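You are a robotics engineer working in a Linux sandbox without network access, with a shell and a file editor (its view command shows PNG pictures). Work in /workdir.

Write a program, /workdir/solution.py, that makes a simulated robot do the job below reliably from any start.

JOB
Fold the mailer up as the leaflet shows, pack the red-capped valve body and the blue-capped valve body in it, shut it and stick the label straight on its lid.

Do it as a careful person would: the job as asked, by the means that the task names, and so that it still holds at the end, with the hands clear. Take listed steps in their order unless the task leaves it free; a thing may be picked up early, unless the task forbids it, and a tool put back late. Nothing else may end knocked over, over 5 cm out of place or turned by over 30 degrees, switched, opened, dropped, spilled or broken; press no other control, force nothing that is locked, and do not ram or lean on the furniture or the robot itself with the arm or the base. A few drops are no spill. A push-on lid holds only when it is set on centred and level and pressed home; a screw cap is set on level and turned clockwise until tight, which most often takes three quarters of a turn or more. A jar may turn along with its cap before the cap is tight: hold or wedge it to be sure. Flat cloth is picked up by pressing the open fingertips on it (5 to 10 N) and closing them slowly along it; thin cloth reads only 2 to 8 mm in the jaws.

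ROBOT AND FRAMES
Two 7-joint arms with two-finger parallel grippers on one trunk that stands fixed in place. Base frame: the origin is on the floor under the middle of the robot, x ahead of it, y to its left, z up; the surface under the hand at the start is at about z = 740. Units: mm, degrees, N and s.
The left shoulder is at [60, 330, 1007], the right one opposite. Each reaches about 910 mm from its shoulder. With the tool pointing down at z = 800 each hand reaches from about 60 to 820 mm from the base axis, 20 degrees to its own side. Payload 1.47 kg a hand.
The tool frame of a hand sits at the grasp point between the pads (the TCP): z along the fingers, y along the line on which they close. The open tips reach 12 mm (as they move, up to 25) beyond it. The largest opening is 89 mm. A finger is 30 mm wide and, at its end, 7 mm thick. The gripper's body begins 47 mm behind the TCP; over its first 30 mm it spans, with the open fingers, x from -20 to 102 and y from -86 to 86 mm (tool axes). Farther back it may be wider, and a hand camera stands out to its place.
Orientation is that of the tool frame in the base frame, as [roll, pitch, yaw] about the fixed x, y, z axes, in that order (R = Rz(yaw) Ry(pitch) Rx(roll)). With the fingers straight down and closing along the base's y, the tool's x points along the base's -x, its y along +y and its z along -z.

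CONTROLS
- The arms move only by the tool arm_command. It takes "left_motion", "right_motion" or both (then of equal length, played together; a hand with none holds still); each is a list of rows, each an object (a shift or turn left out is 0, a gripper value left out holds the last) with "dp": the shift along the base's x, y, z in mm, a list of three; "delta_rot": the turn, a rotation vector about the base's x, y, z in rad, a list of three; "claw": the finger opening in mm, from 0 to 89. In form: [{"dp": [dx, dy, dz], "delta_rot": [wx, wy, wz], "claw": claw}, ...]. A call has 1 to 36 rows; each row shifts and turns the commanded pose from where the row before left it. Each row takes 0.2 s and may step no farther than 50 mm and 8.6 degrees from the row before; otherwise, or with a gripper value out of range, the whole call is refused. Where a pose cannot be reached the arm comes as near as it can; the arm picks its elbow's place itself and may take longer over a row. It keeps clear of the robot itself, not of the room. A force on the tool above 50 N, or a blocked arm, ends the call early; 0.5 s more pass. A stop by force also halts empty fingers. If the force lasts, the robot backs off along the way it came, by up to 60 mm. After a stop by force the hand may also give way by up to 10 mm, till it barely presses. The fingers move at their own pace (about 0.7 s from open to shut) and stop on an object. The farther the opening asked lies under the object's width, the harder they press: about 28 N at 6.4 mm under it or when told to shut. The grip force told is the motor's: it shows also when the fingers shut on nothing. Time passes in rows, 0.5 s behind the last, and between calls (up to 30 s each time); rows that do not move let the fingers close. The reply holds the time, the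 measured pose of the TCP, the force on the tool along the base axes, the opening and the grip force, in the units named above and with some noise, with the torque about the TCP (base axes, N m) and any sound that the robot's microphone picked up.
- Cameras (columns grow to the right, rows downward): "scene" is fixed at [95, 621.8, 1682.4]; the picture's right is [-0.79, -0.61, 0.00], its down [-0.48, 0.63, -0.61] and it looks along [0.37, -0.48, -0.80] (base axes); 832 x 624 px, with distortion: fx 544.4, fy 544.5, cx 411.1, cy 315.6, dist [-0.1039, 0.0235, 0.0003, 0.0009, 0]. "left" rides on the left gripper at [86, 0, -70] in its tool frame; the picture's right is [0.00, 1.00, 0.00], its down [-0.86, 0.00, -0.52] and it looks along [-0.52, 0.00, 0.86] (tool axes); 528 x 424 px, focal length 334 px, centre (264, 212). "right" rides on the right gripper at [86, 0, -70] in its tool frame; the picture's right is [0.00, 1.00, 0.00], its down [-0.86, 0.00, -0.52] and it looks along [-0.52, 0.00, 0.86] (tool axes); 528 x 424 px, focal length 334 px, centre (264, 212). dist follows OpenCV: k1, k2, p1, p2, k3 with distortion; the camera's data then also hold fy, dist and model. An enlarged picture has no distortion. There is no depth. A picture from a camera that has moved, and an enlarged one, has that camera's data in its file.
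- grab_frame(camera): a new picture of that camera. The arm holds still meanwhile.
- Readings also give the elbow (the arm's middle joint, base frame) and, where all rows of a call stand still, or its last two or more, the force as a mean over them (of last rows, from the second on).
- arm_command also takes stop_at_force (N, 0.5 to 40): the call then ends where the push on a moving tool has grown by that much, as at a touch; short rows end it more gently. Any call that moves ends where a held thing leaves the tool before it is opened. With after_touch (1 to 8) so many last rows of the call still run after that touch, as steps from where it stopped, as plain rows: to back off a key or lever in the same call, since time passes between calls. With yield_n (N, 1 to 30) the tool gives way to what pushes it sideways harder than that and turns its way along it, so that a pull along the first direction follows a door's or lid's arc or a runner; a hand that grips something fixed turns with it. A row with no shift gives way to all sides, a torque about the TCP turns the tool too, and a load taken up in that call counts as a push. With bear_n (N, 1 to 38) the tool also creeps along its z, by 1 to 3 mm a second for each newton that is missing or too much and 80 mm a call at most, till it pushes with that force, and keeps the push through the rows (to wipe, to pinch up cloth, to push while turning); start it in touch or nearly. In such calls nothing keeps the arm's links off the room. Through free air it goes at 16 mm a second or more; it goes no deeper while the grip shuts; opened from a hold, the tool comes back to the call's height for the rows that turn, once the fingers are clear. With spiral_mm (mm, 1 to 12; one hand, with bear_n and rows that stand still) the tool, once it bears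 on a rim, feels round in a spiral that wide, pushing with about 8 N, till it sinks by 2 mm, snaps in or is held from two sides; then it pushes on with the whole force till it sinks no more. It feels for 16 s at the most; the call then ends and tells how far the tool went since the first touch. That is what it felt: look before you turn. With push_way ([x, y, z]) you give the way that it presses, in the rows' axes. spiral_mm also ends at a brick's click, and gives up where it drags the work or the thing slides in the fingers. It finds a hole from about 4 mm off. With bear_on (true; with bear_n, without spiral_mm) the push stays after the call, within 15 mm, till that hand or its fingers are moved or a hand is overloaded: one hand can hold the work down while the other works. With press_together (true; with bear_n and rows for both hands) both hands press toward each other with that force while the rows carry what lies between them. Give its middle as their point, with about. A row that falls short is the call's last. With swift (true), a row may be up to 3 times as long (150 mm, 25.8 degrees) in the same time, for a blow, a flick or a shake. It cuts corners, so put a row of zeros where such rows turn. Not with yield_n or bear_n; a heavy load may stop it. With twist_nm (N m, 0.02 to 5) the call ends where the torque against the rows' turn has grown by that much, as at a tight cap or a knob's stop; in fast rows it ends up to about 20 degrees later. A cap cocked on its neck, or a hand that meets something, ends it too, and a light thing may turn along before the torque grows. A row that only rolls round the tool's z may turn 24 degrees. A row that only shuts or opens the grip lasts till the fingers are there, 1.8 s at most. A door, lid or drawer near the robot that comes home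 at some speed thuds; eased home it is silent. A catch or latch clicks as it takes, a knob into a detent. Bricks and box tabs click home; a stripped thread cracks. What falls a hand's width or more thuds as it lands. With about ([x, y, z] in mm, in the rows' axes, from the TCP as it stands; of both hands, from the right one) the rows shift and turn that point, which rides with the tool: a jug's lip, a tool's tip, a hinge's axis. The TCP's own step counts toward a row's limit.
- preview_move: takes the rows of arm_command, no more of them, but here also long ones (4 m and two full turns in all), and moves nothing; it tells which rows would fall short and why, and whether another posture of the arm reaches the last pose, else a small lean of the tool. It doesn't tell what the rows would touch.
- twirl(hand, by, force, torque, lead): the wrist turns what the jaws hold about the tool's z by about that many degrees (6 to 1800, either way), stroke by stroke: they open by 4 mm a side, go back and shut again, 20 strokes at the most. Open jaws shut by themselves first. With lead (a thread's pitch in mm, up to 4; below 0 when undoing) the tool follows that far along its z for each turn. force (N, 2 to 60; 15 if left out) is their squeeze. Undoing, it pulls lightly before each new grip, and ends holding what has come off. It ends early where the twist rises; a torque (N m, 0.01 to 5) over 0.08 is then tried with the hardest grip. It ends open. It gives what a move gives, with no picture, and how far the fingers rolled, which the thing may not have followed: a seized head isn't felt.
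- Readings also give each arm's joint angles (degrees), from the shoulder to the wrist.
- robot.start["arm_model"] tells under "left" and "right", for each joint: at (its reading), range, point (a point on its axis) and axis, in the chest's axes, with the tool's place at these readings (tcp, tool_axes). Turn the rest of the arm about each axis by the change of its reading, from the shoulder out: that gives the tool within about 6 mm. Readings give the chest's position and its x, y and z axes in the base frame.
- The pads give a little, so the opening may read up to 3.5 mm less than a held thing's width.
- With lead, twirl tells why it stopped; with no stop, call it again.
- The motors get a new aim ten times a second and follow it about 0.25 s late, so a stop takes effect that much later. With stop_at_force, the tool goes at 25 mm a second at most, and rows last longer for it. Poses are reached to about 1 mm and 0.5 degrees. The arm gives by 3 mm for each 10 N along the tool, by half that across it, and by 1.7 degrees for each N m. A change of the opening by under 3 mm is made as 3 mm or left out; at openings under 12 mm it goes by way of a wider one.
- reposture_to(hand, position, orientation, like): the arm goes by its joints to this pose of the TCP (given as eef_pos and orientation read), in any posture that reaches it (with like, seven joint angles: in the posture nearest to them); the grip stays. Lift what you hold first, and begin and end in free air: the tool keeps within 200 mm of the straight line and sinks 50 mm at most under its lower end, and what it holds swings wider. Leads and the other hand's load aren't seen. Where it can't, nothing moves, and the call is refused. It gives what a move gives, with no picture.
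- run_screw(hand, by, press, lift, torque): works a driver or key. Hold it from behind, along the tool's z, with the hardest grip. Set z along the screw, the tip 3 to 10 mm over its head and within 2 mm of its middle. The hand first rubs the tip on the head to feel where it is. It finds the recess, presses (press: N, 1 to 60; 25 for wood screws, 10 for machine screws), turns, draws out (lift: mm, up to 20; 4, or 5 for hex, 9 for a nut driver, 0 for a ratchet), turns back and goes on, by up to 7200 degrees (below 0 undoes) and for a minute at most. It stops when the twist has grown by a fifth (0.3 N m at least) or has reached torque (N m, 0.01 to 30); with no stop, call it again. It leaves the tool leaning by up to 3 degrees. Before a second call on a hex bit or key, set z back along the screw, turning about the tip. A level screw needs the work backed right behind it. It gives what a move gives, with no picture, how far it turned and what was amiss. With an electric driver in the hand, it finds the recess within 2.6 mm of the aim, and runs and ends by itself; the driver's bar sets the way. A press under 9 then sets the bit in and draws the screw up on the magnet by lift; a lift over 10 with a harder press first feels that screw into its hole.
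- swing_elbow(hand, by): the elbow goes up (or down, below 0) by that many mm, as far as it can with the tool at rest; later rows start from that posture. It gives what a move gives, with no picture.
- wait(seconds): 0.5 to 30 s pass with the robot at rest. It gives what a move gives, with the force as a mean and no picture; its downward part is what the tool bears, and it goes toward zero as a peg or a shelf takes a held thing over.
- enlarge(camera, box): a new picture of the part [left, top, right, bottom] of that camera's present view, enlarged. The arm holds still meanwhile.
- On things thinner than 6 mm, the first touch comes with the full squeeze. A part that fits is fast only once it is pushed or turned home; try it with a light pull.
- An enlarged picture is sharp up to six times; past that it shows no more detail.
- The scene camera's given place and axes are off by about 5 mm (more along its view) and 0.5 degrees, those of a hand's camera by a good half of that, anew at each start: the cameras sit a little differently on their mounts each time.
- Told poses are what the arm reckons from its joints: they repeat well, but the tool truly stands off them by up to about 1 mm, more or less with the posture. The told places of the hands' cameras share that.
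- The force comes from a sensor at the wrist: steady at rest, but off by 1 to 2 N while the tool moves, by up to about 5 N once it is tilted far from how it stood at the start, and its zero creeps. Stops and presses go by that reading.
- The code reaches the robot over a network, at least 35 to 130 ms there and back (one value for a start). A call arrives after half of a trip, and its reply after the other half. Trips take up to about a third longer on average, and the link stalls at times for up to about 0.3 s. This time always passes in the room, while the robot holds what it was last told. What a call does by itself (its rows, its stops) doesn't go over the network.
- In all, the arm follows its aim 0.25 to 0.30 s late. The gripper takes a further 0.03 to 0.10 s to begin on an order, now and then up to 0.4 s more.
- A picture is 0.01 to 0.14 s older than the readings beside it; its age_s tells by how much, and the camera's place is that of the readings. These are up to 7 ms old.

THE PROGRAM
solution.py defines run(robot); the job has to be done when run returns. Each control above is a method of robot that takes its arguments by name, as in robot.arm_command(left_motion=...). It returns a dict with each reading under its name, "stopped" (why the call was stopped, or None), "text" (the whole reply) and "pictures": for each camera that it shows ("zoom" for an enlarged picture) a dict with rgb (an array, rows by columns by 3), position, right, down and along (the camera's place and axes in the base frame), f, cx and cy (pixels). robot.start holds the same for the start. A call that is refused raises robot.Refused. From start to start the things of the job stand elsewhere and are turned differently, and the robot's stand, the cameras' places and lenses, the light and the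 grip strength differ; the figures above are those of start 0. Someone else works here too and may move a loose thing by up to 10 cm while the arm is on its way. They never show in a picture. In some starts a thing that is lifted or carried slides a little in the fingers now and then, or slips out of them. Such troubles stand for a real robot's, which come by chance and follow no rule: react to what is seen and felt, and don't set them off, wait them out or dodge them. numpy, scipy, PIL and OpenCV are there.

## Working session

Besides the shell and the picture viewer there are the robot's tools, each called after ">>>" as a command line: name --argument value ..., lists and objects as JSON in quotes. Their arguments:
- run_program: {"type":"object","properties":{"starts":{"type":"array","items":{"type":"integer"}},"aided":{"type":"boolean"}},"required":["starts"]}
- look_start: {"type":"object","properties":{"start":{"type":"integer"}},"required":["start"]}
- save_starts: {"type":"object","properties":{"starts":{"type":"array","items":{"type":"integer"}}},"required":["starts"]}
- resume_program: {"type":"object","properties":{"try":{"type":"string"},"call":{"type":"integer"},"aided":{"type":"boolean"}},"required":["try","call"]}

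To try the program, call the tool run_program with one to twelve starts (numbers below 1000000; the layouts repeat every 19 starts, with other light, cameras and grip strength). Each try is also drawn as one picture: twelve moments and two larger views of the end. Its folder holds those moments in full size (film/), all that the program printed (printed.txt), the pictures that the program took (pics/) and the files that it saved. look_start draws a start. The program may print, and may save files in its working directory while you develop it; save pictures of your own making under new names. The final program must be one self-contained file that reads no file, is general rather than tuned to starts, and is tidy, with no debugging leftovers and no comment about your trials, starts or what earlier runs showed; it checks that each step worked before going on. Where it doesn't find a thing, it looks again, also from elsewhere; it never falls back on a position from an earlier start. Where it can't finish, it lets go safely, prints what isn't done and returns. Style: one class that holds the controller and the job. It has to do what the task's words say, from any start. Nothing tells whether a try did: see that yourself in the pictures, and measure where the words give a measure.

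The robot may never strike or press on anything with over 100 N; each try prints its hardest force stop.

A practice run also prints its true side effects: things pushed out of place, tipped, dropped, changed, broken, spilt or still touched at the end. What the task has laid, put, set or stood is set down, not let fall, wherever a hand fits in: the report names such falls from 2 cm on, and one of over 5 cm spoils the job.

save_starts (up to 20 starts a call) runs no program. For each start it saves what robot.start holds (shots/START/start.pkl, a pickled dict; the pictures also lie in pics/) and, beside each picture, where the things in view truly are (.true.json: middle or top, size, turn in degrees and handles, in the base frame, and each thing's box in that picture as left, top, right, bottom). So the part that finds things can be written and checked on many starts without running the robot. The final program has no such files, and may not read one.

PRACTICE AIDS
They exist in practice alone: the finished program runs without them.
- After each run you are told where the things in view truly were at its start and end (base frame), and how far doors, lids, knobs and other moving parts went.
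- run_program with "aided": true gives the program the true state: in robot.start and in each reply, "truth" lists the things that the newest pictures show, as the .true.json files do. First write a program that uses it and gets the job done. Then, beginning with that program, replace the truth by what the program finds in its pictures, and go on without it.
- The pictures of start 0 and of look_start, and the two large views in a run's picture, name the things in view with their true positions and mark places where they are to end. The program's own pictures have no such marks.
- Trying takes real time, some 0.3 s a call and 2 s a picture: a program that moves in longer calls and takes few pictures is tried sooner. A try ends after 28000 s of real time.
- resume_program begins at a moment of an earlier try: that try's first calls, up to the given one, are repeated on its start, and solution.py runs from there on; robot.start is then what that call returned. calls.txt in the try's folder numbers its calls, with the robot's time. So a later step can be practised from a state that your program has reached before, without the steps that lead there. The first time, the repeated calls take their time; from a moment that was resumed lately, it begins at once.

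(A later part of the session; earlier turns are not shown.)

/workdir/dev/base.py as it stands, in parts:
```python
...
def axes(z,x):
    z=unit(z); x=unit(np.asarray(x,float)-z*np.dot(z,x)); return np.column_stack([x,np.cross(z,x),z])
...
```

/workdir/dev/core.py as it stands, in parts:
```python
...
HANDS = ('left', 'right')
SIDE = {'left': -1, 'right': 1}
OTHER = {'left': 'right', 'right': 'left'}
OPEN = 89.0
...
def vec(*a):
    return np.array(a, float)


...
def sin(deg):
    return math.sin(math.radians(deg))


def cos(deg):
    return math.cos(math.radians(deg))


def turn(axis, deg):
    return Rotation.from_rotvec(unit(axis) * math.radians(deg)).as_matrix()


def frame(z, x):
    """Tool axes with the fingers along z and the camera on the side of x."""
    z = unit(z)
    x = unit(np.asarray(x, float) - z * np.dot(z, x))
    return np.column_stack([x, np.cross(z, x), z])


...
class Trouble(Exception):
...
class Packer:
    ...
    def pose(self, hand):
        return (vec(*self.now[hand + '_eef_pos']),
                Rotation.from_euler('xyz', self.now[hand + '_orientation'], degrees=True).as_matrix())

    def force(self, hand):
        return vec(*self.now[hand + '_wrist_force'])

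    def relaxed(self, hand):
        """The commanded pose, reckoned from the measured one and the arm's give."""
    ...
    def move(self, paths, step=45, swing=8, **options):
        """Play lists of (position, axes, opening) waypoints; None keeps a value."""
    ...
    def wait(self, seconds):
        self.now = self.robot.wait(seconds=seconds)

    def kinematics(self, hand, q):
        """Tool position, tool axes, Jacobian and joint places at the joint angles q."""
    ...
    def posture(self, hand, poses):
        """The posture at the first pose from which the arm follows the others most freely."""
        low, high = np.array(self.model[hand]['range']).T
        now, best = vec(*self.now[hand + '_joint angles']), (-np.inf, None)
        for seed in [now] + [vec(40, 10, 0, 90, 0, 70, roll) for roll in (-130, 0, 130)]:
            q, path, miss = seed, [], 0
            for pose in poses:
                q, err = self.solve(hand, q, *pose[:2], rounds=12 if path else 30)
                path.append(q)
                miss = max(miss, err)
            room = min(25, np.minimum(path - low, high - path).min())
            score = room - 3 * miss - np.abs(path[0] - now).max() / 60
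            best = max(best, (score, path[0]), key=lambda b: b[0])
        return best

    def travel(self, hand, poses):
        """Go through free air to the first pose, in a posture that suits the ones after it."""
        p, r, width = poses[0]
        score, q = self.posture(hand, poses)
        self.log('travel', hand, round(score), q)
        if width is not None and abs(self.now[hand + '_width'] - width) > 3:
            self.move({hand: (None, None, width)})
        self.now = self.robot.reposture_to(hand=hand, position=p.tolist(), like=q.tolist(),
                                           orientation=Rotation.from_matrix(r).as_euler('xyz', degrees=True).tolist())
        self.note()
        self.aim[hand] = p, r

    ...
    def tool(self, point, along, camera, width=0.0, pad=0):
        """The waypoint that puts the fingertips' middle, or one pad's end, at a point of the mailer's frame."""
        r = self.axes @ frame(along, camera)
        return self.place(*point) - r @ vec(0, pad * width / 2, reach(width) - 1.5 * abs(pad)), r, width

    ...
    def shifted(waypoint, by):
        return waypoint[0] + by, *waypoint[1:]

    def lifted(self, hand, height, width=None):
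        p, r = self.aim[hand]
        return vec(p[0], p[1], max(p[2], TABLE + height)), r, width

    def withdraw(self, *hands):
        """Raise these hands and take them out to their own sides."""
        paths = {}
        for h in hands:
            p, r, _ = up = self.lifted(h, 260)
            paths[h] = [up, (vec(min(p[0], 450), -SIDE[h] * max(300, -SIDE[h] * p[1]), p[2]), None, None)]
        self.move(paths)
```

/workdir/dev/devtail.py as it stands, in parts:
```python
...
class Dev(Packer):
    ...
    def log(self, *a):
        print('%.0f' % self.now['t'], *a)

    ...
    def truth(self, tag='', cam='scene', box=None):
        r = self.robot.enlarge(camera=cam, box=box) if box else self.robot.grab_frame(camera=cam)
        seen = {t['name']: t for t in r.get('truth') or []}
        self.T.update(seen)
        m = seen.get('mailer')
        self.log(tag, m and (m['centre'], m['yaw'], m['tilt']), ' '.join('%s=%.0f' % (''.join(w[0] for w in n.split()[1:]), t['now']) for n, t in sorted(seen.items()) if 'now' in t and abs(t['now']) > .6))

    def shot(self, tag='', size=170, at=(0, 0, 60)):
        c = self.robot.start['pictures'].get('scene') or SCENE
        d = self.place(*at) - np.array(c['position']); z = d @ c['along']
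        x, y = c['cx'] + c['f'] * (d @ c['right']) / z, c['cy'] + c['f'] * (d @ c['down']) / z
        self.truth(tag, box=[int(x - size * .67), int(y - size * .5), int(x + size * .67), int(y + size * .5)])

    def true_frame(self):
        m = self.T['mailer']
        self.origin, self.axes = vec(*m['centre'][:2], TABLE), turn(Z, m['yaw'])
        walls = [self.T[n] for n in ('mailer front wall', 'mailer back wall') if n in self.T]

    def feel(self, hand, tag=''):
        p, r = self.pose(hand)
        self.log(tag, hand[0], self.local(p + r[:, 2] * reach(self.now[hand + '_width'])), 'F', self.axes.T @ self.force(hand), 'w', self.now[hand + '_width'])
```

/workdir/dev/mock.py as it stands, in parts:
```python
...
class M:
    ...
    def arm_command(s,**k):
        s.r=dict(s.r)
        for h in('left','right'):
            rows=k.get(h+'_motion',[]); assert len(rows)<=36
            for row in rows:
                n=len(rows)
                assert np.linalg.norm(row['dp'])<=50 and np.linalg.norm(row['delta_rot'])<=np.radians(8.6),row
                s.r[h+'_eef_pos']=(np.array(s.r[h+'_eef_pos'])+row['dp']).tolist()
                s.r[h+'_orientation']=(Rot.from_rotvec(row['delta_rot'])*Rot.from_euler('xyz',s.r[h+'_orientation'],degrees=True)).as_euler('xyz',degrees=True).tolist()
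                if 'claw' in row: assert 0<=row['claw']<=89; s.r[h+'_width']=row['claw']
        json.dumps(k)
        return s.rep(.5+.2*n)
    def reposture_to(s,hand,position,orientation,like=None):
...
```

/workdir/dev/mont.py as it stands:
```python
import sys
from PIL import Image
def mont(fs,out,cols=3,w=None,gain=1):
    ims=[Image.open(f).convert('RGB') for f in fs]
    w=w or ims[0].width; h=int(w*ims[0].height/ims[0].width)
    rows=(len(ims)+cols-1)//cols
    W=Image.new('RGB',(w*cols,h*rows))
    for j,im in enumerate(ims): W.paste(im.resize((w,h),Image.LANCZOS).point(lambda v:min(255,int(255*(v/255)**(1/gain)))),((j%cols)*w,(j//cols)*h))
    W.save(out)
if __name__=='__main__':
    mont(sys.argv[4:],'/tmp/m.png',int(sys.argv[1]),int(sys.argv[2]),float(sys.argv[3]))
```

>>> resume_program --try "019_start0" --call 5

```text
start 0: the program ran to its end; ended at 17 s after 16 calls; force stops 0; side effects: fo box is still touched; fo box back is still touched; picture: runs/020_start0/film.png
truly, at the start (base frame, mm): mailer middle [433.0, -18.0, 741.0], turned -91.0 degrees; red-capped valve body middle [501.0, 235.0, 767.0], turned 120.0 degrees; mailer inside top [437.0, -18.0, 743.0], turned -91.0 degrees; blue-capped valve body middle [385.0, 436.0, 767.0], turned 178.0 degrees; label middle [450.0, -371.0, 815.0], turned -93.0 degrees; mailer left inner wall middle [438.0, 209.0, 741.0], turned to -0.0 degrees (shut 90.0, open 0.0); mailer left wall top middle [437.0, 169.0, 741.0], turned to -0.0 degrees (shut 90.0, open 0.0); mailer right outer wall middle [429.0, -164.0, 741.0], turned to -0.0 degrees (shut 90.0, open 0.0); mailer left outer wall middle [436.0, 128.0, 741.0], turned to -0.0 degrees (shut 90.0, open 0.0);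 mailer right back ear middle [512.0, -145.0, 741.0], turned to 0.0 degrees (shut 90.0, open 0.0); mailer right wall top middle [428.0, -204.0, 741.0], turned to 0.0 degrees (shut 90.0, open 0.0); mailer left front ear middle [353.0, 110.0, 741.0], turned to -0.0 degrees (shut 90.0, open 0.0); mailer right front ear middle [347.0, -141.0, 741.0], turned to -0.0 degrees (shut 90.0, open 0.0); mailer right inner wall middle [427.0, -244.0, 741.0], turned to 0.0 degrees (shut 90.0, open 0.0); mailer left back ear middle [518.0, 106.0, 741.0], turned to 0.0 degrees (shut 90.0, open 0.0); mailer back wall middle [517.0, -20.0, 741.0], turned to -0.0 degrees (shut 90.0, open 0.0)
truly, at the end (base frame, mm): mailer middle [434.0, -19.0, 741.0], turned -91.0 degrees; red-capped valve body middle [501.0, 235.0, 767.0], turned 120.0 degrees; mailer inside top [438.0, -19.0, 743.0], turned -91.0 degrees; blue-capped valve body middle [385.0, 436.0, 767.0], turned 178.0 degrees; mailer front wall middle [350.0, -17.0, 742.0], turned to -0.0 degrees (shut 90.0, open 0.0); mailer back wall middle [518.0, -21.0, 741.0], turned to 0.0 degrees (shut 90.0, open 0.0); mailer right front ear middle [349.0, -142.0, 742.0], turned to 0.0 degrees (shut 90.0, open 0.0); mailer right outer wall middle [431.0, -165.0, 742.0], turned to 0.0 degrees (shut 90.0, open 0.0); mailer lid middle [600.0, -22.0, 742.0], turned to -0.0 degrees (shut 90.0, open 0.0); mailer left front ear middle [354.0, 108.0, 742.0], turned to 0.0 degrees (shut 90.0, open 0.0); mailer right lid wing middle [596.0, -146.0, 742.0], turned to 0.0 degrees (shut 90.0, open 0.0); mailer left back ear middle [519.0, 105.0, 741.0], turned to 0.0 degrees (shut 90.0, open 0.0); mailer left outer wall middle [437.0, 127.0, 742.0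], turned to 0.0 degrees (shut 90.0, open 0.0); mailer left lid wing middle [601.0, 102.0, 742.0], turned to 0.0 degrees (shut 90.0, open 0.0); mailer tuck flap middle [679.0, -24.0, 742.0], turned to -0.0 degrees (shut 90.0, open 0.0); mailer left wall top middle [438.0, 168.0, 742.0], turned to -0.0 degrees (shut 90.0, open 0.0)
truly, parts that move: mailer left inner wall turns from 90 (shut) to 0 (open) degrees: -0 at the start, -0 to -0 on the way, -0 at the end; mailer left wall top turns from 90 (shut) to 0 (open) degrees: -0 at the start, -0 to -0 on the way, -0 at the end; mailer right outer wall turns from 90 (shut) to 0 (open) degrees: -0 at the start, -0 to -0 on the way, 0 at the end; mailer left outer wall turns from 90 (shut) to 0 (open) degrees: -0 at the start, -0 to -0 on the way, 0 at the end; mailer right back ear turns from 90 (shut) to 0 (open) degrees: 0 at the start, 0 to 0 on the way, 0 at the end; mailer right wall top turns from 90 (shut) to 0 (open) degrees: 0 at the start, 0 to 0 on the way, -0 at the end; mailer left front ear turns from 90 (shut) to 0 (open) degrees: -0 at the start, -0 to -0 on the way, 0 at the end; mailer right front ear turns from 90 (shut) to 0 (open) degrees: -0 at the start, -0 to -0 on the way, 0 at the end
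10 travel right 9 [ 32.7 -56.7   1.5 169.8   1.4  66.9 -56. ]
5 -200 every row is in reach
5 -160 every row is in reach
5 -140 every row is in reach
5 -120 every row is in reach
5 -100 every row is in reach
5 -77 right hand would fall short: row 2 (row 2: the arm would meet the other arm; short by 36.0 mm and 0.0 degrees; no clear posture reaches the last pose from here; it does with the tool turned by [15.0, 0.0, 1.0] degrees about the ba
130 -200 every row is in reach
130 -160 every row is in reach
130 -140 every row is in reach
130 -120 right hand would fall short: row 2 (row 2: the arm would meet the other arm; short by 24.0 mm and 1.0 degrees; no clear posture reaches the last pose from here; it does with the tool turned by [15.0, 0.0, 1.0] degrees about the ba
130 -100 right hand would fall short: row 2 (row 2: the arm would meet the other arm; short by 45.0 mm and 1.0 degrees; no clear posture reaches the last pose from here; it does with the tool turned by [30.0, -1.0, 1.0] degrees about the b
130 -77 right hand would fall short: row 2 (row 2: the arm would meet the other arm; short by 70.0 mm and 2.0 degrees; no clear posture reaches the last pose from here)
17 right hand out of reach, approached as far as the arm can: row 4 (row 4: the arm would meet the other arm; short by 3.0 mm and 0.0
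17 SHORT right [-30.4   0.3   0.2] [31.9, 7.9, 14.6, 145.7, -4.3, 26.7, -38.9]
17  r [  28.3 -107.4   20.1] F [ 0.2 -0.1 -0.1] w 88.9
6, -50.1, 753.7]
left_orientation: [-179.5, -0.5, -1.1]
left_wrist_force: [-8.8, 6.0, 32.0]
left_still pressing with: 33
left_moment: [0.71, 0.11, 0.08]
left_width: 89.5
left_gripper_force: 1.1
left_joint angles: [45.9, 34.5, -3.1, 106.8, 1.7, 38.7, 40.8]
left_elbow: [208.0, 182.0, 1219.1]
right_eef_pos: [325.1, -44.4, 772.3]
right_orientation: [-180.0, 0.0, 89.1]
right_wrist_force: [-0.1, -0.2, -0.1]
right_moment: [0.03, -0.03, 0.0]
right_width: 88.9
right_gripper_force: 0.1
right_joint angles: [31.9, 7.9, 14.6, 145.7, -4.3, 26.7, -38.9]
right_elbow: [130.0, -271.0, 1289.8]
right hand out of reach, approached as far as the arm can: row 4 (row 4: the arm would meet the other arm; short by 3.0 mm and 0.0 degrees)
right joints allow a turn about the tool's z of: [210.0, -140.0]
chest position: [-0.5, 0.1, 1007.0]
chest axes: [[1.0, 0.0, 0.0007], [0.0, 1.0, -0.0001], [-0.0007, 0.0001, 1.0]]
17  None
```

```bash
cd /workdir; python3 - <<'E'
s=open('dev/core.py').read()
s=s.replace("""            best = max(best, (score, path[0]), key=lambda b: b[0])
        return best
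""","""            best = max(best, (score, path), key=lambda b: b[0])
        return best

    def gap(self, angles):
        \"\"\"The least distance between the two arms' links at these joint angles.\"\"\"
        links = []
        for hand, q in angles.items():
            p, r, _, joints = self.kinematics(hand, q)
            knots = [joints[0], joints[3], joints[5], p - 247 * r[:, 2], p - 150 * r[:, 2]]
            links.append(np.vstack([np.linspace(a, b, 8) for a, b in zip(knots, knots[1:])]))
        return np.linalg.norm(links[0][:, None] - links[1], axis=2).min()

    def ease(self, plans):
        \"\"\"How freely both arms can follow their lists of poses side by side.\"\"\"
        (a, first), (b, second) = (self.posture(h, plans[h]) for h in HANDS)
        gap = min(self.gap({'left': p, 'right': q}) for p in first[1:] for q in second[1:])
        self.log('ease', round(a), round(b), round(gap))
        return min(a, b, (gap - 140) / 2)
""")
s=s.replace("""        score, q = self.posture(hand, poses)
""","""        score, (q, *_) = self.posture(hand, poses)
""")
open('dev/core.py','w').write(s)
E
cat > dev/fold.py <<'E'

    def press(self, hand, waypoint):
        """Hold the card down under both open fingertips."""
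        self.move({hand: waypoint})
        self.move({hand: [(None, None, None)] * 7}, bear_n=33, push_way=[0, 0, -1], bear_on=True)

    def front_wall(self):
        def pad(s, angle, radius, lean, width=OPEN, off=1.5):
            point = 28 * s, -46.6 - radius * cos(angle) - off * sin(angle), 1.4 + radius * sin(angle) - off * cos(angle)
            return self.tool(point, (0, sin(lean), -cos(lean)), -s * X, width, -s)

        def plans(pusher):
            s = SIDE[pusher]
            start = pad(s, 0, 85, 2.5, off=-5)
            hold = self.tool((28 * s, 32, 12), (0, -sin(15), -cos(15)), Y, OPEN)
            return {pusher: [self.shifted(start, self.axes @ vec(0, -40, 100)), start, pad(s, 35, 62, 37),
                             pad(s, 60, 62, 42, 20), pad(s, 140, 62, 42, 20)],
                    OTHER[pusher]: [self.shifted(hold, 100 * Z), hold]}

        pusher = max(HANDS, key=lambda h: self.ease(plans(h)))
        holder, s, plan = OTHER[pusher], SIDE[pusher], plans(pusher)
        self.travel(holder, plan[holder])
        self.press(holder, plan[holder][1])
        self.feel(holder)
        self.travel(pusher, plan[pusher])
        start = plan[pusher][1]
        self.move({pusher: [self.shifted(start, 65 * Z), start]})
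        self.move({pusher: self.shifted(start, -9 * Z)}, step=2, stop_at_force=2)
        self.feel(pusher, 'touch')
        level = self.pose(pusher)[0][2]
        near = pad(s, 0, 76, 2.5)
        self.move({pusher: (vec(*near[0][:2], level), near[1], None)}, step=3)
        self.move({pusher: [(None, None, None)] * 6}, bear_n=8, push_way=self.axes[:, 1].tolist())
        self.feel(pusher, 'edge')
        for a, b in ((0, 5), (5, 12), (12, 22), (22, 34)):
            slip = self.pose(pusher)[0] - pad(s, a, 74, 2.5 + a)[0]
            way = self.axes @ vec(0, cos((a + b) / 2), -sin((a + b) / 2))
            self.move({pusher: [self.shifted(pad(s, c, 74, 2.5 + c), slip) for c in np.linspace(a, b, 6)[1:]]},
                      bear_n=8, push_way=way.tolist())
            self.feel(pusher, b)
        self.shot('lifted')
        self.move({pusher: [pad(s, 42, 64, 40), pad(s, 52, 62, 42), pad(s, 56, 62, 42, 55), pad(s, 60, 62, 42, 20)]}, step=7)
        self.shot('under')
        sweep = [pad(s, a, 62, 42, 20) for a in range(60, 141, 8)]
        self.move({pusher: sweep[1:]}, step=12)
        self.wait(5)
        self.feel(pusher, 'over'); self.feel(holder); self.shot('over')
        self.move({pusher: sweep[-2::-2] + [pad(s, 55, 110, 40, 20)]}, step=20)
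        self.move({pusher: self.lifted(pusher, 160), holder: self.lifted(holder, 160)})
        self.shot('done')
E
cat > dev/e2.py <<'E'


def run(robot):
    b = Dev(robot); b.withdraw('left','right'); b.truth(); b.true_frame()
    b.front_wall()
E
dev/mk core.py fold.py devtail.py const.py e2.py; time python3 dev/mock.py $(seq 0 18)| grep -i -E "ease|error|line" | cut -d' ' -f3- | paste - - | cat -n
```

```text
     1	23 22 126	22 23 127
     2	23 22 101	22 24 128
     3	20 23 160	22 22 85
     4	-233 22 167	23 23 110
     5	20 22 151	22 23 119
     6	12 22 142	22 23 129
     7	23 22 123	22 23 111
     8	23 22 132	22 23 99
     9	24 22 135	12 23 74
    10	23 23 70	22 18 166
    11	-786 22 161	23 23 110
    12	24 22 133	22 23 94
    13	22 23 50	21 24 168
    14	22 22 158	22 23 107
    15	23 22 140	22 23 132
    16	23 22 151	22 23 106
    17	15 20 161	22 -305 16
    18	23 22 134	22 23 113
    19	23 22 130	22 18 139
real	0m5.698s
user	0m5.676s
sys	0m0.124s
```

>>> run_program --starts '[0]' --aided true

```text
start 0: the program ran to its end; ended at 41 s after 23 calls; force stops 0; side effects: none; picture: runs/021_start0/film.png
truly, at the start (base frame, mm): mailer middle [433.0, -18.0, 741.0], turned -91.0 degrees; red-capped valve body middle [501.0, 235.0, 767.0], turned 120.0 degrees; mailer inside top [437.0, -18.0, 743.0], turned -91.0 degrees; blue-capped valve body middle [385.0, 436.0, 767.0], turned 178.0 degrees; label middle [450.0, -371.0, 815.0], turned -93.0 degrees; mailer left inner wall middle [438.0, 209.0, 741.0], turned to -0.0 degrees (shut 90.0, open 0.0); mailer left wall top middle [437.0, 169.0, 741.0], turned to -0.0 degrees (shut 90.0, open 0.0); mailer right outer wall middle [429.0, -164.0, 741.0], turned to -0.0 degrees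 (shut 90.0, open 0.0); mailer left outer wall middle [436.0, 128.0, 741.0], turned to -0.0 degrees (shut 90.0, open 0.0); mailer right back ear middle [512.0, -145.0, 741.0], turned to 0.0 degrees (shut 90.0, open 0.0); mailer right wall top middle [428.0, -204.0, 741.0], turned to 0.0 degrees (shut 90.0, open 0.0); mailer left front ear middle [353.0, 110.0, 741.0], turned to -0.0 degrees (shut 90.0, open 0.0); mailer right front ear middle [347.0, -141.0, 741.0], turned to -0.0 degrees (shut 90.0, open 0.0); mailer right inner wall middle [427.0, -244.0, 741.0], turned to 0.0 degrees (shut 90.0, open 0.0); mailer left back ear middle [518.0, 106.0, 741.0], turned to 0.0 degrees (shut 90.0, open 0.0); mailer back wall middle [517.0, -20.0, 741.0], turned to -0.0 degrees (shut 90.0, open 0.0)
truly, at the end (base frame, mm): mailer middle [440.0, -20.0, 742.0], turned -92.0 degrees; red-capped valve body middle [510.0, 235.0, 767.0], turned 121.0 degrees; mailer inside top [444.0, -20.0, 743.0], turned -92.0 degrees; blue-capped valve body middle [385.0, 436.0, 767.0], turned 178.0 degrees; label middle [450.0, -371.0, 815.0], turned -93.0 degrees; mailer front wall middle [382.0, -18.0, 777.0], turned to 72.1 degrees (shut 90.0, open 0.0); mailer back wall middle [524.0, -22.0, 742.0], turned to 0.0 degrees (shut 90.0, open 0.0); mailer right front ear middle [379.0, -143.0, 776.0], turned to -0.2 degrees (shut 90.0, open 0.0); mailer right back ear middle [519.0, -147.0, 742.0], turned to 0.1 degrees (shut 90.0, open 0.0); mailer right outer wall middle [436.0, -166.0, 742.0], turned to 0.0 degrees (shut 90.0, open 0.0); mailer lid middle [607.0, -24.0, 742.0], turned to -0.0 degrees (shut 90.0, open 0.0); mailer left front ear middle [386.0, 107.0, 776.0], turned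 to -0.1 degrees (shut 90.0, open 0.0); mailer left back ear middle [526.0, 103.0, 742.0], turned to 0.1 degrees (shut 90.0, open 0.0); mailer right wall top middle [435.0, -206.0, 742.0], turned to -0.0 degrees (shut 90.0, open 0.0); mailer right lid wing middle [601.0, -148.0, 742.0], turned to 0.0 degrees (shut 90.0, open 0.0); mailer left outer wall middle [444.0, 126.0, 742.0], turned to 0.0 degrees (shut 90.0, open 0.0)
truly, parts that move: mailer left inner wall turns from 90 (shut) to 0 (open) degrees: -0 at the start, -0 to -0 on the way, -0 at the end; mailer left wall top turns from 90 (shut) to 0 (open) degrees: -0 at the start, -0 to -0 on the way, -0 at the end; mailer right outer wall turns from 90 (shut) to 0 (open) degrees: -0 at the start, -0 to 1.5 on the way, 0 at the end; mailer left outer wall turns from 90 (shut) to 0 (open) degrees: -0 at the start, -0 to 0.2 on the way, 0 at the end; mailer right back ear turns from 90 (shut) to 0 (open) degrees: 0 at the start, 0 to 0.1 on the way, 0.1 at the end; mailer right wall top turns from 90 (shut) to 0 (open) degrees: 0 at the start, 0 to 0 on the way, -0 at the end; mailer left front ear turns from 90 (shut) to 0 (open) degrees: -0 at the start, -0.1 to -0 on the way, -0.1 at the end; mailer right front ear turns from 90 (shut) to 0 (open) degrees: -0 at the start, -0.2 to -0 on the way, -0.2 at the end
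2  ([433.0, -18.0, 741.0], -91.0, 0) 
2 ease 23 22 126
2 ease 22 23 127
2 travel left 22 [40.5 31.3 -1.8 89.9 10.7 71.  33.3]
10  l [30.3 34.1  5.5] F [ -7.2 -10.3  33.2] w 89.5
10 travel right 23 [ 48.2  -8.9   2.  146.6  -2.5  40.7 -36.9]
16 touch r [ 28.  -87.5   2.3] F [-0.1 -0.  -0.2] w 88.9
19 edge r [ 27.8 -73.1   1.3] F [ 0.9 -7.4  3.1] w 88.9
21 5 r [ 29.1 -71.3  10.4] F [ 0.9 -8.  -0.7] w 89.1
22 12 r [ 29.  -70.5  24.6] F [  1.2 -10.2  -0.5] w 89.1
24 22 r [ 28.8 -70.   43.9] F [  1.8 -12.4   0.3] w 89.1
26 34 r [ 28.6 -69.9  65.4] F [  2.1 -15.9   1.6] w 89.1
26 lifted ([441.0, -21.0, 748.0], -91.0, 8) bw=8 fw=12 row=2
28 SHORT right [4.7 0.4 4.7] [67.8, -0.9, -12.5, 151.5, -86.2, 34.4, 43.9]
28 under ([444.0, -21.0, 743.0], -91.0, 2) bw=2 fw=54
36 over r [28.2  9.5 48.2] F [-0.6 -1.2  2.6] w 20.0
36  l [31.8 43.2  4.7] F [-2.3  1.  32.7] w 90.0
36 over ([444.0, -21.0, 741.0], -91.0, 0) fw=134
41 SHORT left [ -2.3   3.7 -13.1] [39.3, 29.8, -0.3, 88.4, 9.6, 73.9, 34.3]
41 done ([440.0, -20.0, 742.0], -92.0, 0) fw=72
```

```bash
cd /workdir; ls runs/021_start0/pics/*.png; cat runs/021_start0/calls.txt | tr '\n' ';'; python3 dev/mont.py 2 640 1.2 runs/021_start0/pics/*zoom.png
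```

```text
runs/021_start0/pics/000_left.png
runs/021_start0/pics/000_right.png
runs/021_start0/pics/000_scene.png
runs/021_start0/pics/002_scene.png
runs/021_start0/pics/019_zoom.png
runs/021_start0/pics/021_zoom.png
runs/021_start0/pics/026_zoom.png
runs/021_start0/pics/029_zoom.png
1 1.6 s arm_command;2 1.7 s grab_frame;3 6.5 s reposture_to;4 7.7 s arm_command;5 9.7 s arm_command;6 13.2 s reposture_to;7 14.6 s arm_command;8 16.0 s arm_command;9 17.4 s arm_command;10 19.2 s arm_command;11 20.8 s arm_command;12 22.4 s arm_command;13 23.9 s arm_command;14 25.5 s arm_command;15 25.6 s enlarge;16 28.0 s arm_command;17 28.0 s enlarge;18 30.6 s arm_command;19 36.2 s wait;20 36.2 s enlarge;21 39.2 s arm_command;22 40.8 s arm_command;23 40.8 s enlarge;
```

View /tmp/m.png

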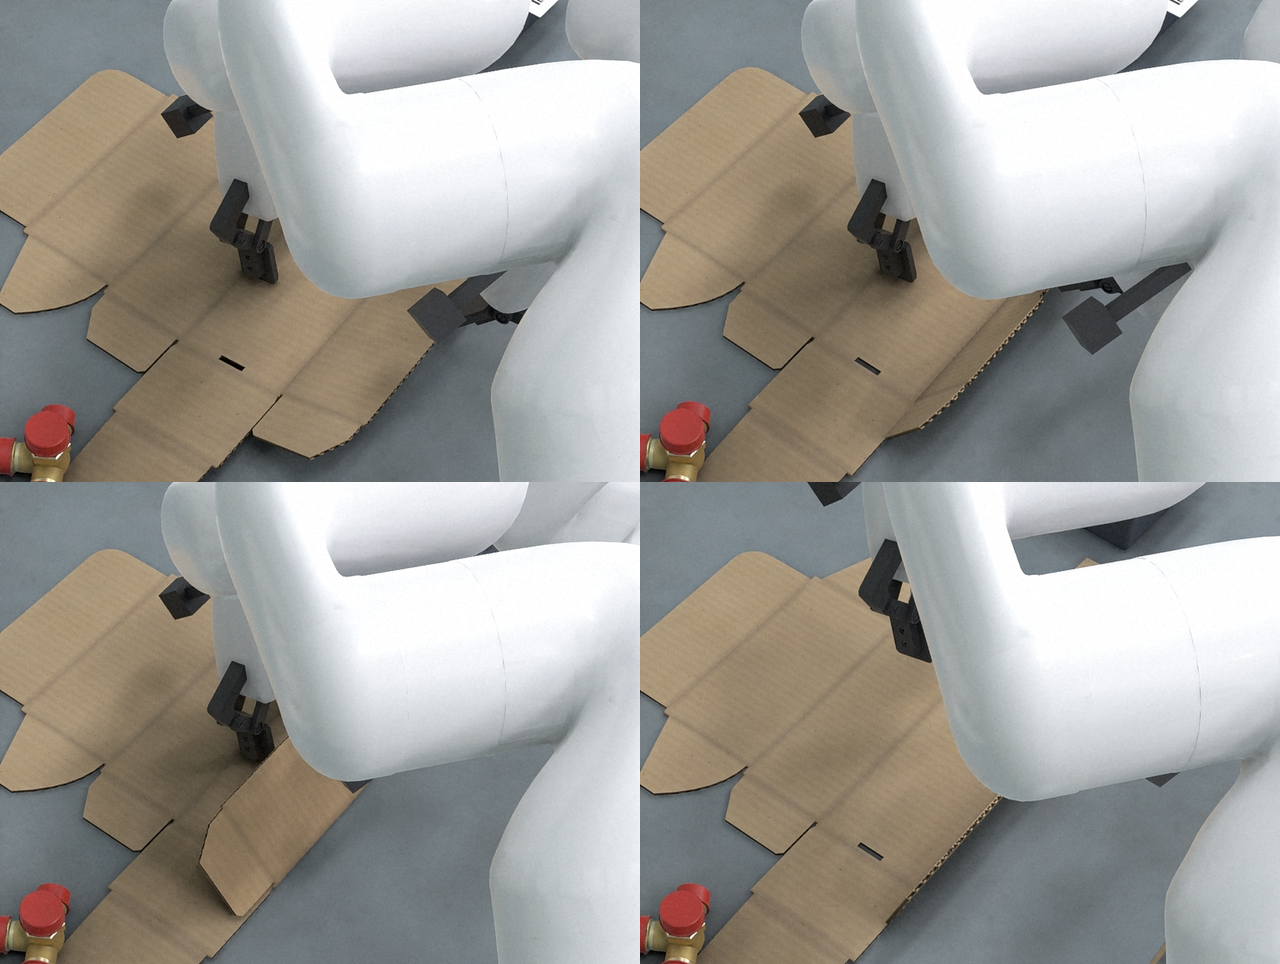

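```bash
cd /workdir; cat > dev/e2.py <<'E'


def run(robot):
    b = Dev(robot); b.origin, b.axes = vec(444,-21,740), turn(Z,-91); s=1
    def pad(angle, radius=62, lean=42, width=20, off=1.5):
        point = 28 * s, -46.6 - radius * cos(angle) - off * sin(angle), 1.4 + radius * sin(angle) - off * cos(angle)
        return b.tool(point, (0, sin(lean), -cos(lean)), -s * X, width, -s)
    def rel(a):
        b.move({'right': [pad(x) for x in range(a,95,-12)]+[pad(70,90)]}, step=20); b.truth('rel')
    rel(128)
    for a in (134,139,144,149):
        b.move({'right': [pad(60,90,width=0),pad(65,width=0)]+[pad(x,width=0) for x in list(range(80,a,12))+[a]]}, step=15)
        b.wait(5); b.feel('right'); b.feel('left'); b.truth(a)
        b.move({'right': [pad(x,width=0) for x in range(a,60,-12)]}, step=20); b.truth('rel')
E
dev/mk core.py fold.py devtail.py const.py e2.py
```

```text
(no output)
```

>>> resume_program --try "021_start0" --call 20 --aided true

```text
start 0: the program ran to its end; ended at 82 s after 22 calls; force stops 0; side effects: fo box is still touched; fo box back is still touched; picture: runs/022_start0/film.png
truly, at the start (base frame, mm): mailer middle [433.0, -18.0, 741.0], turned -91.0 degrees; red-capped valve body middle [501.0, 235.0, 767.0], turned 120.0 degrees; mailer inside top [437.0, -18.0, 743.0], turned -91.0 degrees; blue-capped valve body middle [385.0, 436.0, 767.0], turned 178.0 degrees; label middle [450.0, -371.0, 815.0], turned -93.0 degrees; mailer left inner wall middle [438.0, 209.0, 741.0], turned to -0.0 degrees (shut 90.0, open 0.0); mailer left wall top middle [437.0, 169.0, 741.0], turned to -0.0 degrees (shut 90.0, open 0.0); mailer right outer wall middle [429.0, -164.0, 741.0], turned to -0.0 degrees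 (shut 90.0, open 0.0); mailer left outer wall middle [436.0, 128.0, 741.0], turned to -0.0 degrees (shut 90.0, open 0.0); mailer right back ear middle [512.0, -145.0, 741.0], turned to 0.0 degrees (shut 90.0, open 0.0); mailer right wall top middle [428.0, -204.0, 741.0], turned to 0.0 degrees (shut 90.0, open 0.0); mailer left front ear middle [353.0, 110.0, 741.0], turned to -0.0 degrees (shut 90.0, open 0.0); mailer right front ear middle [347.0, -141.0, 741.0], turned to -0.0 degrees (shut 90.0, open 0.0); mailer right inner wall middle [427.0, -244.0, 741.0], turned to 0.0 degrees (shut 90.0, open 0.0); mailer left back ear middle [518.0, 106.0, 741.0], turned to 0.0 degrees (shut 90.0, open 0.0); mailer back wall middle [517.0, -20.0, 741.0], turned to -0.0 degrees (shut 90.0, open 0.0)
truly, at the end (base frame, mm): mailer middle [444.0, -21.0, 742.0], turned -91.0 degrees; red-capped valve body middle [510.0, 235.0, 767.0], turned 121.0 degrees; mailer inside top [448.0, -21.0, 743.0], turned -91.0 degrees; blue-capped valve body middle [385.0, 436.0, 767.0], turned 178.0 degrees; label middle [450.0, -371.0, 815.0], turned -93.0 degrees; mailer back wall middle [528.0, -23.0, 741.0], turned to 0.1 degrees (shut 90.0, open 0.0); mailer front wall middle [396.0, -20.0, 779.0], turned to 87.9 degrees (shut 90.0, open 0.0); mailer right back ear middle [524.0, -148.0, 742.0], turned to 0.1 degrees (shut 90.0, open 0.0); mailer right front ear middle [389.0, -145.0, 777.0], turned to -13.5 degrees (shut 90.0, open 0.0); mailer lid middle [611.0, -25.0, 742.0], turned to -0.0 degrees (shut 90.0, open 0.0); mailer left back ear middle [529.0, 102.0, 742.0], turned to 0.1 degrees (shut 90.0, open 0.0); mailer left front ear middle [395.0, 105.0, 777.0], turned to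 -13.5 degrees (shut 90.0, open 0.0); mailer right lid wing middle [606.0, -149.0, 742.0], turned to 0.0 degrees (shut 90.0, open 0.0); mailer left outer wall middle [448.0, 125.0, 742.0], turned to 0.1 degrees (shut 90.0, open 0.0); mailer left lid wing middle [612.0, 99.0, 742.0], turned to -0.0 degrees (shut 90.0, open 0.0); mailer right inner wall middle [439.0, -248.0, 742.0], turned to -0.0 degrees (shut 90.0, open 0.0)
truly, parts that move: mailer left inner wall turns from 90 (shut) to 0 (open) degrees: -0 at the start, -0 to -0 on the way, -0 at the end; mailer left wall top turns from 90 (shut) to 0 (open) degrees: -0 at the start, -0 to -0 on the way, -0 at the end; mailer right outer wall turns from 90 (shut) to 0 (open) degrees: -0 at the start, -0 to 1.5 on the way, 0.4 at the end; mailer left outer wall turns from 90 (shut) to 0 (open) degrees: -0 at the start, -0 to 0.2 on the way, 0.1 at the end; mailer right back ear turns from 90 (shut) to 0 (open) degrees: 0 at the start, 0 to 0.1 on the way, 0.1 at the end; mailer right wall top turns from 90 (shut) to 0 (open) degrees: 0 at the start, 0 to 0 on the way, -0 at the end; mailer left front ear turns from 90 (shut) to 0 (open) degrees: -0 at the start, -29.9 to -0 on the way, -13.5 at the end; mailer right front ear turns from 90 (shut) to 0 (open) degrees: -0 at the start, -29.9 to -0 on the way, -13.5 at the end
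39 rel ([444.0, -21.0, 742.0], -91.0, 0) fw=78
47  r [27.9 -3.9 45.2] F [-0.4 -3.1  1.1] w 0.0
47  l [29.1 32.   4.8] F [-2.7  1.1 32.6] w 90.0
47 134 ([444.0, -21.0, 743.0], -91.0, 2) bw=2 fw=136 lfe=-2 rfe=-2
49 rel ([444.0, -21.0, 742.0], -91.0, 0) fw=80 lfe=-1 rfe=-1
58  r [28.1 -1.  41.8] F [ 0.1 -4.7  3.3] w 0.0
58  l [29.1 32.   4.8] F [-2.8  1.2 32.6] w 90.0
58 139 ([444.0, -21.0, 742.0], -91.0, 1) bw=1 fw=140 lfe=-9 rfe=-9
60 rel ([444.0, -21.0, 742.0], -91.0, 0) fw=83 lfe=-1 rfe=-1
68  r [27.5  1.6 38.4] F [ 0.7 -7.1  4.8] w 0.0
68  l [29.1 32.1  4.7] F [-2.4  1.5 32.2] w 90.0
68 144 ([444.0, -21.0, 742.0], -91.0, 0) fw=144 lfe=-19 rfe=-19
70 rel ([444.0, -21.0, 742.0], -91.0, 0) fw=85 lfe=-7 rfe=-7
79  r [27.8  4.4 34.6] F [ 1.4 -8.6  7.9] w 0.0
79  l [28.9 32.1  4.6] F [-2.7  1.9 31.8] w 90.0
79 149 ([444.0, -21.0, 741.0], -91.0, 0) fw=148 lfe=-30 rfe=-30
82 rel ([444.0, -21.0, 742.0], -91.0, 0) fw=88 lfe=-14 rfe=-14
```

```bash
cd /workdir; python3 - <<'E'
s=open('dev/fold.py').read()
s=s.replace("""        self.move({hand: waypoint})
        self.move({hand: [(None, None, None)] * 7}, bear_n=33, push_way=[0, 0, -1], bear_on=True)
""","""        self.move({hand: waypoint})
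        if self.move({hand: self.shifted(waypoint, -14 * Z)}, step=3, stop_at_force=6):
            raise Trouble('the card is not under the fingers')
        p, r = self.pose(hand)
        push = 30 - self.force(hand)[2]
        self.move({hand: (self.relaxed(hand)[0] - r @ (r[2] * push * vec(.15, .15, .3)), waypoint[1], None)}, step=4)
""")
s=s.replace("(28 * s, 32, 12)","(28 * s, 23, 12)")
s=s.replace("pad(s, 60, 62, 42, 20), pad(s, 140, 62, 42, 20)]","pad(s, 60, 62, 46, 14), pad(s, 145, 62, 46, 14)]")
a=s.index("        self.shot('lifted')")
s=s[:a]+'''        self.move({pusher: [pad(s, 42, 64, 40), pad(s, 52, 62, 46), pad(s, 56, 62, 46, 50), pad(s, 60, 62, 46, 14)]}, step=7)
        sweep = [pad(s, a, 62, 46, 14) for a in range(65, 146, 8)]
        self.move({pusher: sweep}, step=12)
        self.wait(5)
        self.feel(pusher, 'over'); self.feel(holder); self.truth('over')
        away = self.shifted(sweep[5], -60 * sweep[5][1][:, 2])
        self.move({pusher: sweep[-2:4:-1] + [away]}, step=20)
        self.move({h: self.lifted(h, 150) for h in HANDS})
        self.withdraw(*HANDS)
        self.truth('done')

    def wall_grip(self, hand, u, lean=0, angle=90, lift=0, width=0):
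        """The waypoint of a hand that pinches the front wall, with that wall at an angle and lifted."""
        s = SIDE[hand]
        tilt = turn(X, 90 - angle)
        return self.tool(vec(u, -46.6, 1.4 + lift) + tilt @ (48 * Z), tilt @ vec(-s * sin(lean), 0, -cos(lean)), -s * X, width)

    def pinch(self, hand, u, lean, later=()):
        over = self.wall_grip(hand, u, lean, 86, width=44)
        self.travel(hand, [self.shifted(over, 80 * Z), over, *later])
        self.move({hand: [over, self.wall_grip(hand, u, lean, 86)]}, step=25)
        self.move({hand: [(None, None, 0), self.wall_grip(hand, u, lean)]})
        self.feel(hand, 'pinch')

    def back_wall(self):
        def finger(angle, u=88):
            slope = np.interp(angle, (45, 90), (24, 42))
            yaw = np.interp(angle, (30, 70, 100, 140), (5, 25, 25, 10))
            back = vec(cos(slope) * cos(yaw), cos(slope) * sin(yaw), sin(slope))
            inward, roll = vec(0, -sin(angle), cos(angle)), min(angle, 90)
            camera = vec(0, -sin(roll), cos(roll))
            d = frame(-back, camera).T @ inward
            off = 1.4 + 12 * abs(d[0]) + 7 * abs(d[1]) + 3 + 17 * max(0, -d[2])
            return self.tool(vec(u, 46.6 + 58 * cos(angle), 1.4 + 58 * sin(angle)) - off * inward, -back, camera)

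        self.move({'left': self.wall_grip('left', -40, 0, 55, 65)}, step=15, swing=5)
        self.truth('lifted')
        sweep = [finger(a) for a in range(45, 146, 10)]
        self.travel('right', [self.shifted(finger(45, 200), 80 * Z), sweep[0], sweep[5], sweep[-1]])
        self.move({'right': [finger(45, 180), sweep[0]]}, step=25)
        self.truth('under')
        self.move({'left': self.wall_grip('left', -40)}, step=12, swing=4)
        self.truth('down')
        hold = self.tool((0, -25, 12), -Z, -Y, OPEN)
        self.move({'left': [(None, None, 40), (None, None, 40), self.lifted('left', 125), self.shifted(hold, 90 * Z)]})
        self.truth('free')
        self.press('left', self.shifted(hold, 2 * Z))
        self.truth('pressed'); self.feel('left')
        for w in sweep[1:]:
            self.move({'right': w}, step=8)
            self.feel('right')
        self.wait(5)
        self.shot('over')
        self.move({'right': sweep[-2:1:-1] + [finger(65, 200)]}, step=20)
        self.move({h: self.lifted(h, 150) for h in HANDS})
        self.withdraw(*HANDS)
        self.shot('done')
'''
open('dev/fold.py','w').write(s)
E
cat > dev/e2.py <<'E'


def run(robot):
    b = Dev(robot); b.withdraw('left','right'); b.truth(); b.true_frame()
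    b.front_wall(); b.true_frame()
    b.pinch('left', -40, 0)
    b.back_wall()
E
dev/mk core.py fold.py devtail.py const.py e2.py; sed -i 's/        return s.rep(.5+.2\*n)/        s.r["stopped"]="as was asked" if "stop_at_force" in k else None\n        return s.rep(.5+.2*n)/' dev/mock.py; python3 dev/mock.py 0| grep -i -E "travel|error|line"
```

```text
2 travel left 22 [41.1 29.9 -1.8 92.2 10.8 70.1 33.7]
8 travel right 23 [ 49.   -9.    1.3 146.7  -2.7  40.8 -36.7]
39 travel left 24 [ 44.7  -1.1   0.1 131.9  -3.8  46.3 -43.7]
47 travel right 7 [ 103.1  -98.1  -93.2  109.   -34.    70.9 -125.8]
```

>>> run_program --starts '[0]' --aided true

```text
start 0: the program crashed; ended at 69 s after 39 calls; force stops 1, the hardest at 53 N; side effects: fo box is still touched; picture: runs/023_start0/film.png
truly, at the start (base frame, mm): mailer middle [433.0, -18.0, 741.0], turned -91.0 degrees; red-capped valve body middle [501.0, 235.0, 767.0], turned 120.0 degrees; mailer inside top [437.0, -18.0, 743.0], turned -91.0 degrees; blue-capped valve body middle [385.0, 436.0, 767.0], turned 178.0 degrees; label middle [450.0, -371.0, 815.0], turned -93.0 degrees; mailer left inner wall middle [438.0, 209.0, 741.0], turned to -0.0 degrees (shut 90.0, open 0.0); mailer left wall top middle [437.0, 169.0, 741.0], turned to -0.0 degrees (shut 90.0, open 0.0); mailer right outer wall middle [429.0, -164.0, 741.0], turned to -0.0 degrees (shut 90.0, open 0.0); mailer left outer wall middle [436.0, 128.0, 741.0], turned to -0.0 degrees (shut 90.0, open 0.0); mailer right back ear middle [512.0, -145.0, 741.0], turned to 0.0 degrees (shut 90.0, open 0.0); mailer right wall top middle [428.0, -204.0, 741.0], turned to 0.0 degrees (shut 90.0, open 0.0); mailer left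 front ear middle [353.0, 110.0, 741.0], turned to -0.0 degrees (shut 90.0, open 0.0); mailer right front ear middle [347.0, -141.0, 741.0], turned to -0.0 degrees (shut 90.0, open 0.0); mailer right inner wall middle [427.0, -244.0, 741.0], turned to 0.0 degrees (shut 90.0, open 0.0); mailer left back ear middle [518.0, 106.0, 741.0], turned to 0.0 degrees (shut 90.0, open 0.0); mailer back wall middle [517.0, -20.0, 741.0], turned to -0.0 degrees (shut 90.0, open 0.0)
truly, at the end (base frame, mm): mailer middle [483.0, -11.0, 741.0], turned -83.0 degrees; red-capped valve body middle [511.0, 239.0, 767.0], turned 108.0 degrees; mailer inside top [487.0, -11.0, 743.0], turned -83.0 degrees; blue-capped valve body middle [385.0, 436.0, 767.0], turned 178.0 degrees; label middle [450.0, -371.0, 815.0], turned -93.0 degrees; mailer front wall middle [400.0, -22.0, 741.0], turned to 0.0 degrees (shut 90.0, open 0.0); mailer right back ear middle [580.0, -126.0, 742.0], turned to 0.1 degrees (shut 90.0, open 0.0); mailer right lid wing middle [661.0, -115.0, 742.0], turned to 0.0 degrees (shut 90.0, open 0.0); mailer back wall middle [566.0, -1.0, 741.0], turned to -0.0 degrees (shut 90.0, open 0.0); mailer right wall top middle [505.0, -197.0, 742.0], turned to 0.0 degrees (shut 90.0, open 0.0); mailer right outer wall middle [500.0, -156.0, 741.0], turned to 0.0 degrees (shut 90.0, open 0.0); mailer right inner wall middle [510.0, -237.0, 742.0], turned to 0.0 degrees (shut 90.0, open 0.0); mailer left front ear middle [386.0, 103.0, 742.0], turned to 0.0 degrees (shut 90.0, open 0.0); mailer left outer wall middle [465.0, 133.0, 742.0], turned to 0.0 degrees (shut 90.0, open 0.0); mailer left back ear middle [549.0, 123.0, 742.0], turned to 0.0 degrees (shut 90.0, open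 0.0); mailer left wall top middle [460.0, 174.0, 742.0], turned to -0.0 degrees (shut 90.0, open 0.0)
truly, parts that move: mailer left inner wall turns from 90 (shut) to 0 (open) degrees: -0 at the start, -0 to -0 on the way, 0 at the end; mailer left wall top turns from 90 (shut) to 0 (open) degrees: -0 at the start, -0 to -0 on the way, -0 at the end; mailer right outer wall turns from 90 (shut) to 0 (open) degrees: -0 at the start, -0 to -0 on the way, 0 at the end; mailer left outer wall turns from 90 (shut) to 0 (open) degrees: -0 at the start, -0 to -0 on the way, 0 at the end; mailer right back ear turns from 90 (shut) to 0 (open) degrees: 0 at the start, 0 to 0.1 on the way, 0.1 at the end; mailer right wall top turns from 90 (shut) to 0 (open) degrees: 0 at the start, 0 to 0 on the way, 0 at the end; mailer left front ear turns from 90 (shut) to 0 (open) degrees: -0 at the start, -0 to -0 on the way, 0 at the end; mailer right front ear turns from 90 (shut) to 0 (open) degrees: -0 at the start, -0 to -0 on the way, 0 at the end
4 0.1 0.5] w 88.9
20 edge r [ 28.7 -66.    1.6] F [ 0.1 -2.3  0.1] w 88.9
22 5 r [ 29.2 -58.7  10.6] F [ 0.3 -2.5 -2.6] w 88.9
23 12 r [ 30.1 -44.   15.5] F [  0.3  -1.2 -16.7] w 86.5
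25 22 r [ 32.8 -26.5  18.4] F [  0.8  -2.5 -25. ] w 84.0
26 34 r [32.4  1.6 18.8] F [  1.1  -4.8 -32.4] w 83.2
28 stops so far: 1, the hardest at 53 N|stopped in row 5 (left hand): the force on the tool passed its limit at 53 N (the readings are from after the stop) (hand on the o
32 stops so far: 1, the hardest at 53 N
37 over r [27.3  9.5 41.2] F [-0.4  0.7 -0.6] w 14.1
37  l [41.2 27.  35.7] F [ 0.2 -0.2  0.9] w 88.9
37 over ([483.0, -11.0, 742.0], -83.0, 0) 
40 stops so far: 1, the hardest at 53 N
41 stops so far: 1, the hardest at 53 N
41 SHORT left [  4.8 -13.1  38.1] [41.0, 26.9, -0.9, 86.2, 9.9, 76.8, 35.4]
45 stops so far: 1, the hardest at 53 N
45 done ([483.0, -11.0, 742.0], -83.0, 0) 
45 travel left 24 [ 39.4   5.    1.7 124.5  -4.2  47.8 -39.1]
47 stops so far: 1, the hardest at 53 N
48 stops so far: 1, the hardest at 53 N
51 stops so far: 1, the hardest at 53 N
52 stops so far: 1, the hardest at 53 N
52 pinch l [-39.3 -46.8  49.5] F [ 0.2 -0.   0. ] w 0.0
54 stops so far: 1, the hardest at 53 N
54 lifted ([483.0, -11.0, 742.0], -83.0, 0) 
54 travel right -34 [ 132.  -116.   -64.3   75.8  -56.2   98.4 -121.2]
55 stops so far: 1, the hardest at 53 N
58 stops so far: 1, the hardest at 53 N
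60 the right forearm leant on something, up to 22 N|stops so far: 2, the hardest at 53 N|stopped in row 7 (right hand): the arm was blocked; the commanded pose is now the measured one
60 under ([483.0, -11.0, 742.0], -83.0, 0) 
62 stops so far: 2, the hardest at 53 N
62 down ([483.0, -11.0, 742.0], -83.0, 0) 
66 stops so far: 2, the hardest at 53 N
66 free ([483.0, -11.0, 742.0], -83.0, 0) 
67 stops so far: 2, the hardest at 53 N
69 stops so far: 2, the hardest at 53 N
Traceback (most recent call last):
  File "solution.py", line 363, in run
    b.back_wall()
    ~~~~~~~~~~~^^
  File "solution.py", line 301, in back_wall
    self.press('left', self.shifted(hold, 2 * Z))
    ~~~~~~~~~~^^^^^^^^^^^^^^^^^^^^^^^^^^^^^^^^^^^
  File "solution.py", line 216, in press
    raise Trouble('the card is not under the fingers')
<run_path>.Trouble: the card is not under the fingers
```

```bash
cd /workdir; head -12 runs/023_start0/printed.txt
```

```text
2  ([433.0, -18.0, 741.0], -91.0, 0) 
2 ease 23 22 120
2 ease 22 23 121
2 travel left 22 [41.1 30.  -1.8 92.1 10.8 70.1 33.7]
10  l [29.1 23.1  5.9] F [-2.9 -4.3 15.8] w 89.1
10 travel right 23 [ 48.2  -9.    2.  146.7  -2.5  40.8 -36.9]
16 touch r [ 27.5 -87.4   2.1] F [0.4 0.1 0.5] w 88.9
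20 edge r [ 28.7 -66.    1.6] F [ 0.1 -2.3  0.1] w 88.9
22 5 r [ 29.2 -58.7  10.6] F [ 0.3 -2.5 -2.6] w 88.9
23 12 r [ 30.1 -44.   15.5] F [  0.3  -1.2 -16.7] w 86.5
25 22 r [ 32.8 -26.5  18.4] F [  0.8  -2.5 -25. ] w 84.0
26 34 r [32.4  1.6 18.8] F [  1.1  -4.8 -32.4] w 83.2
```

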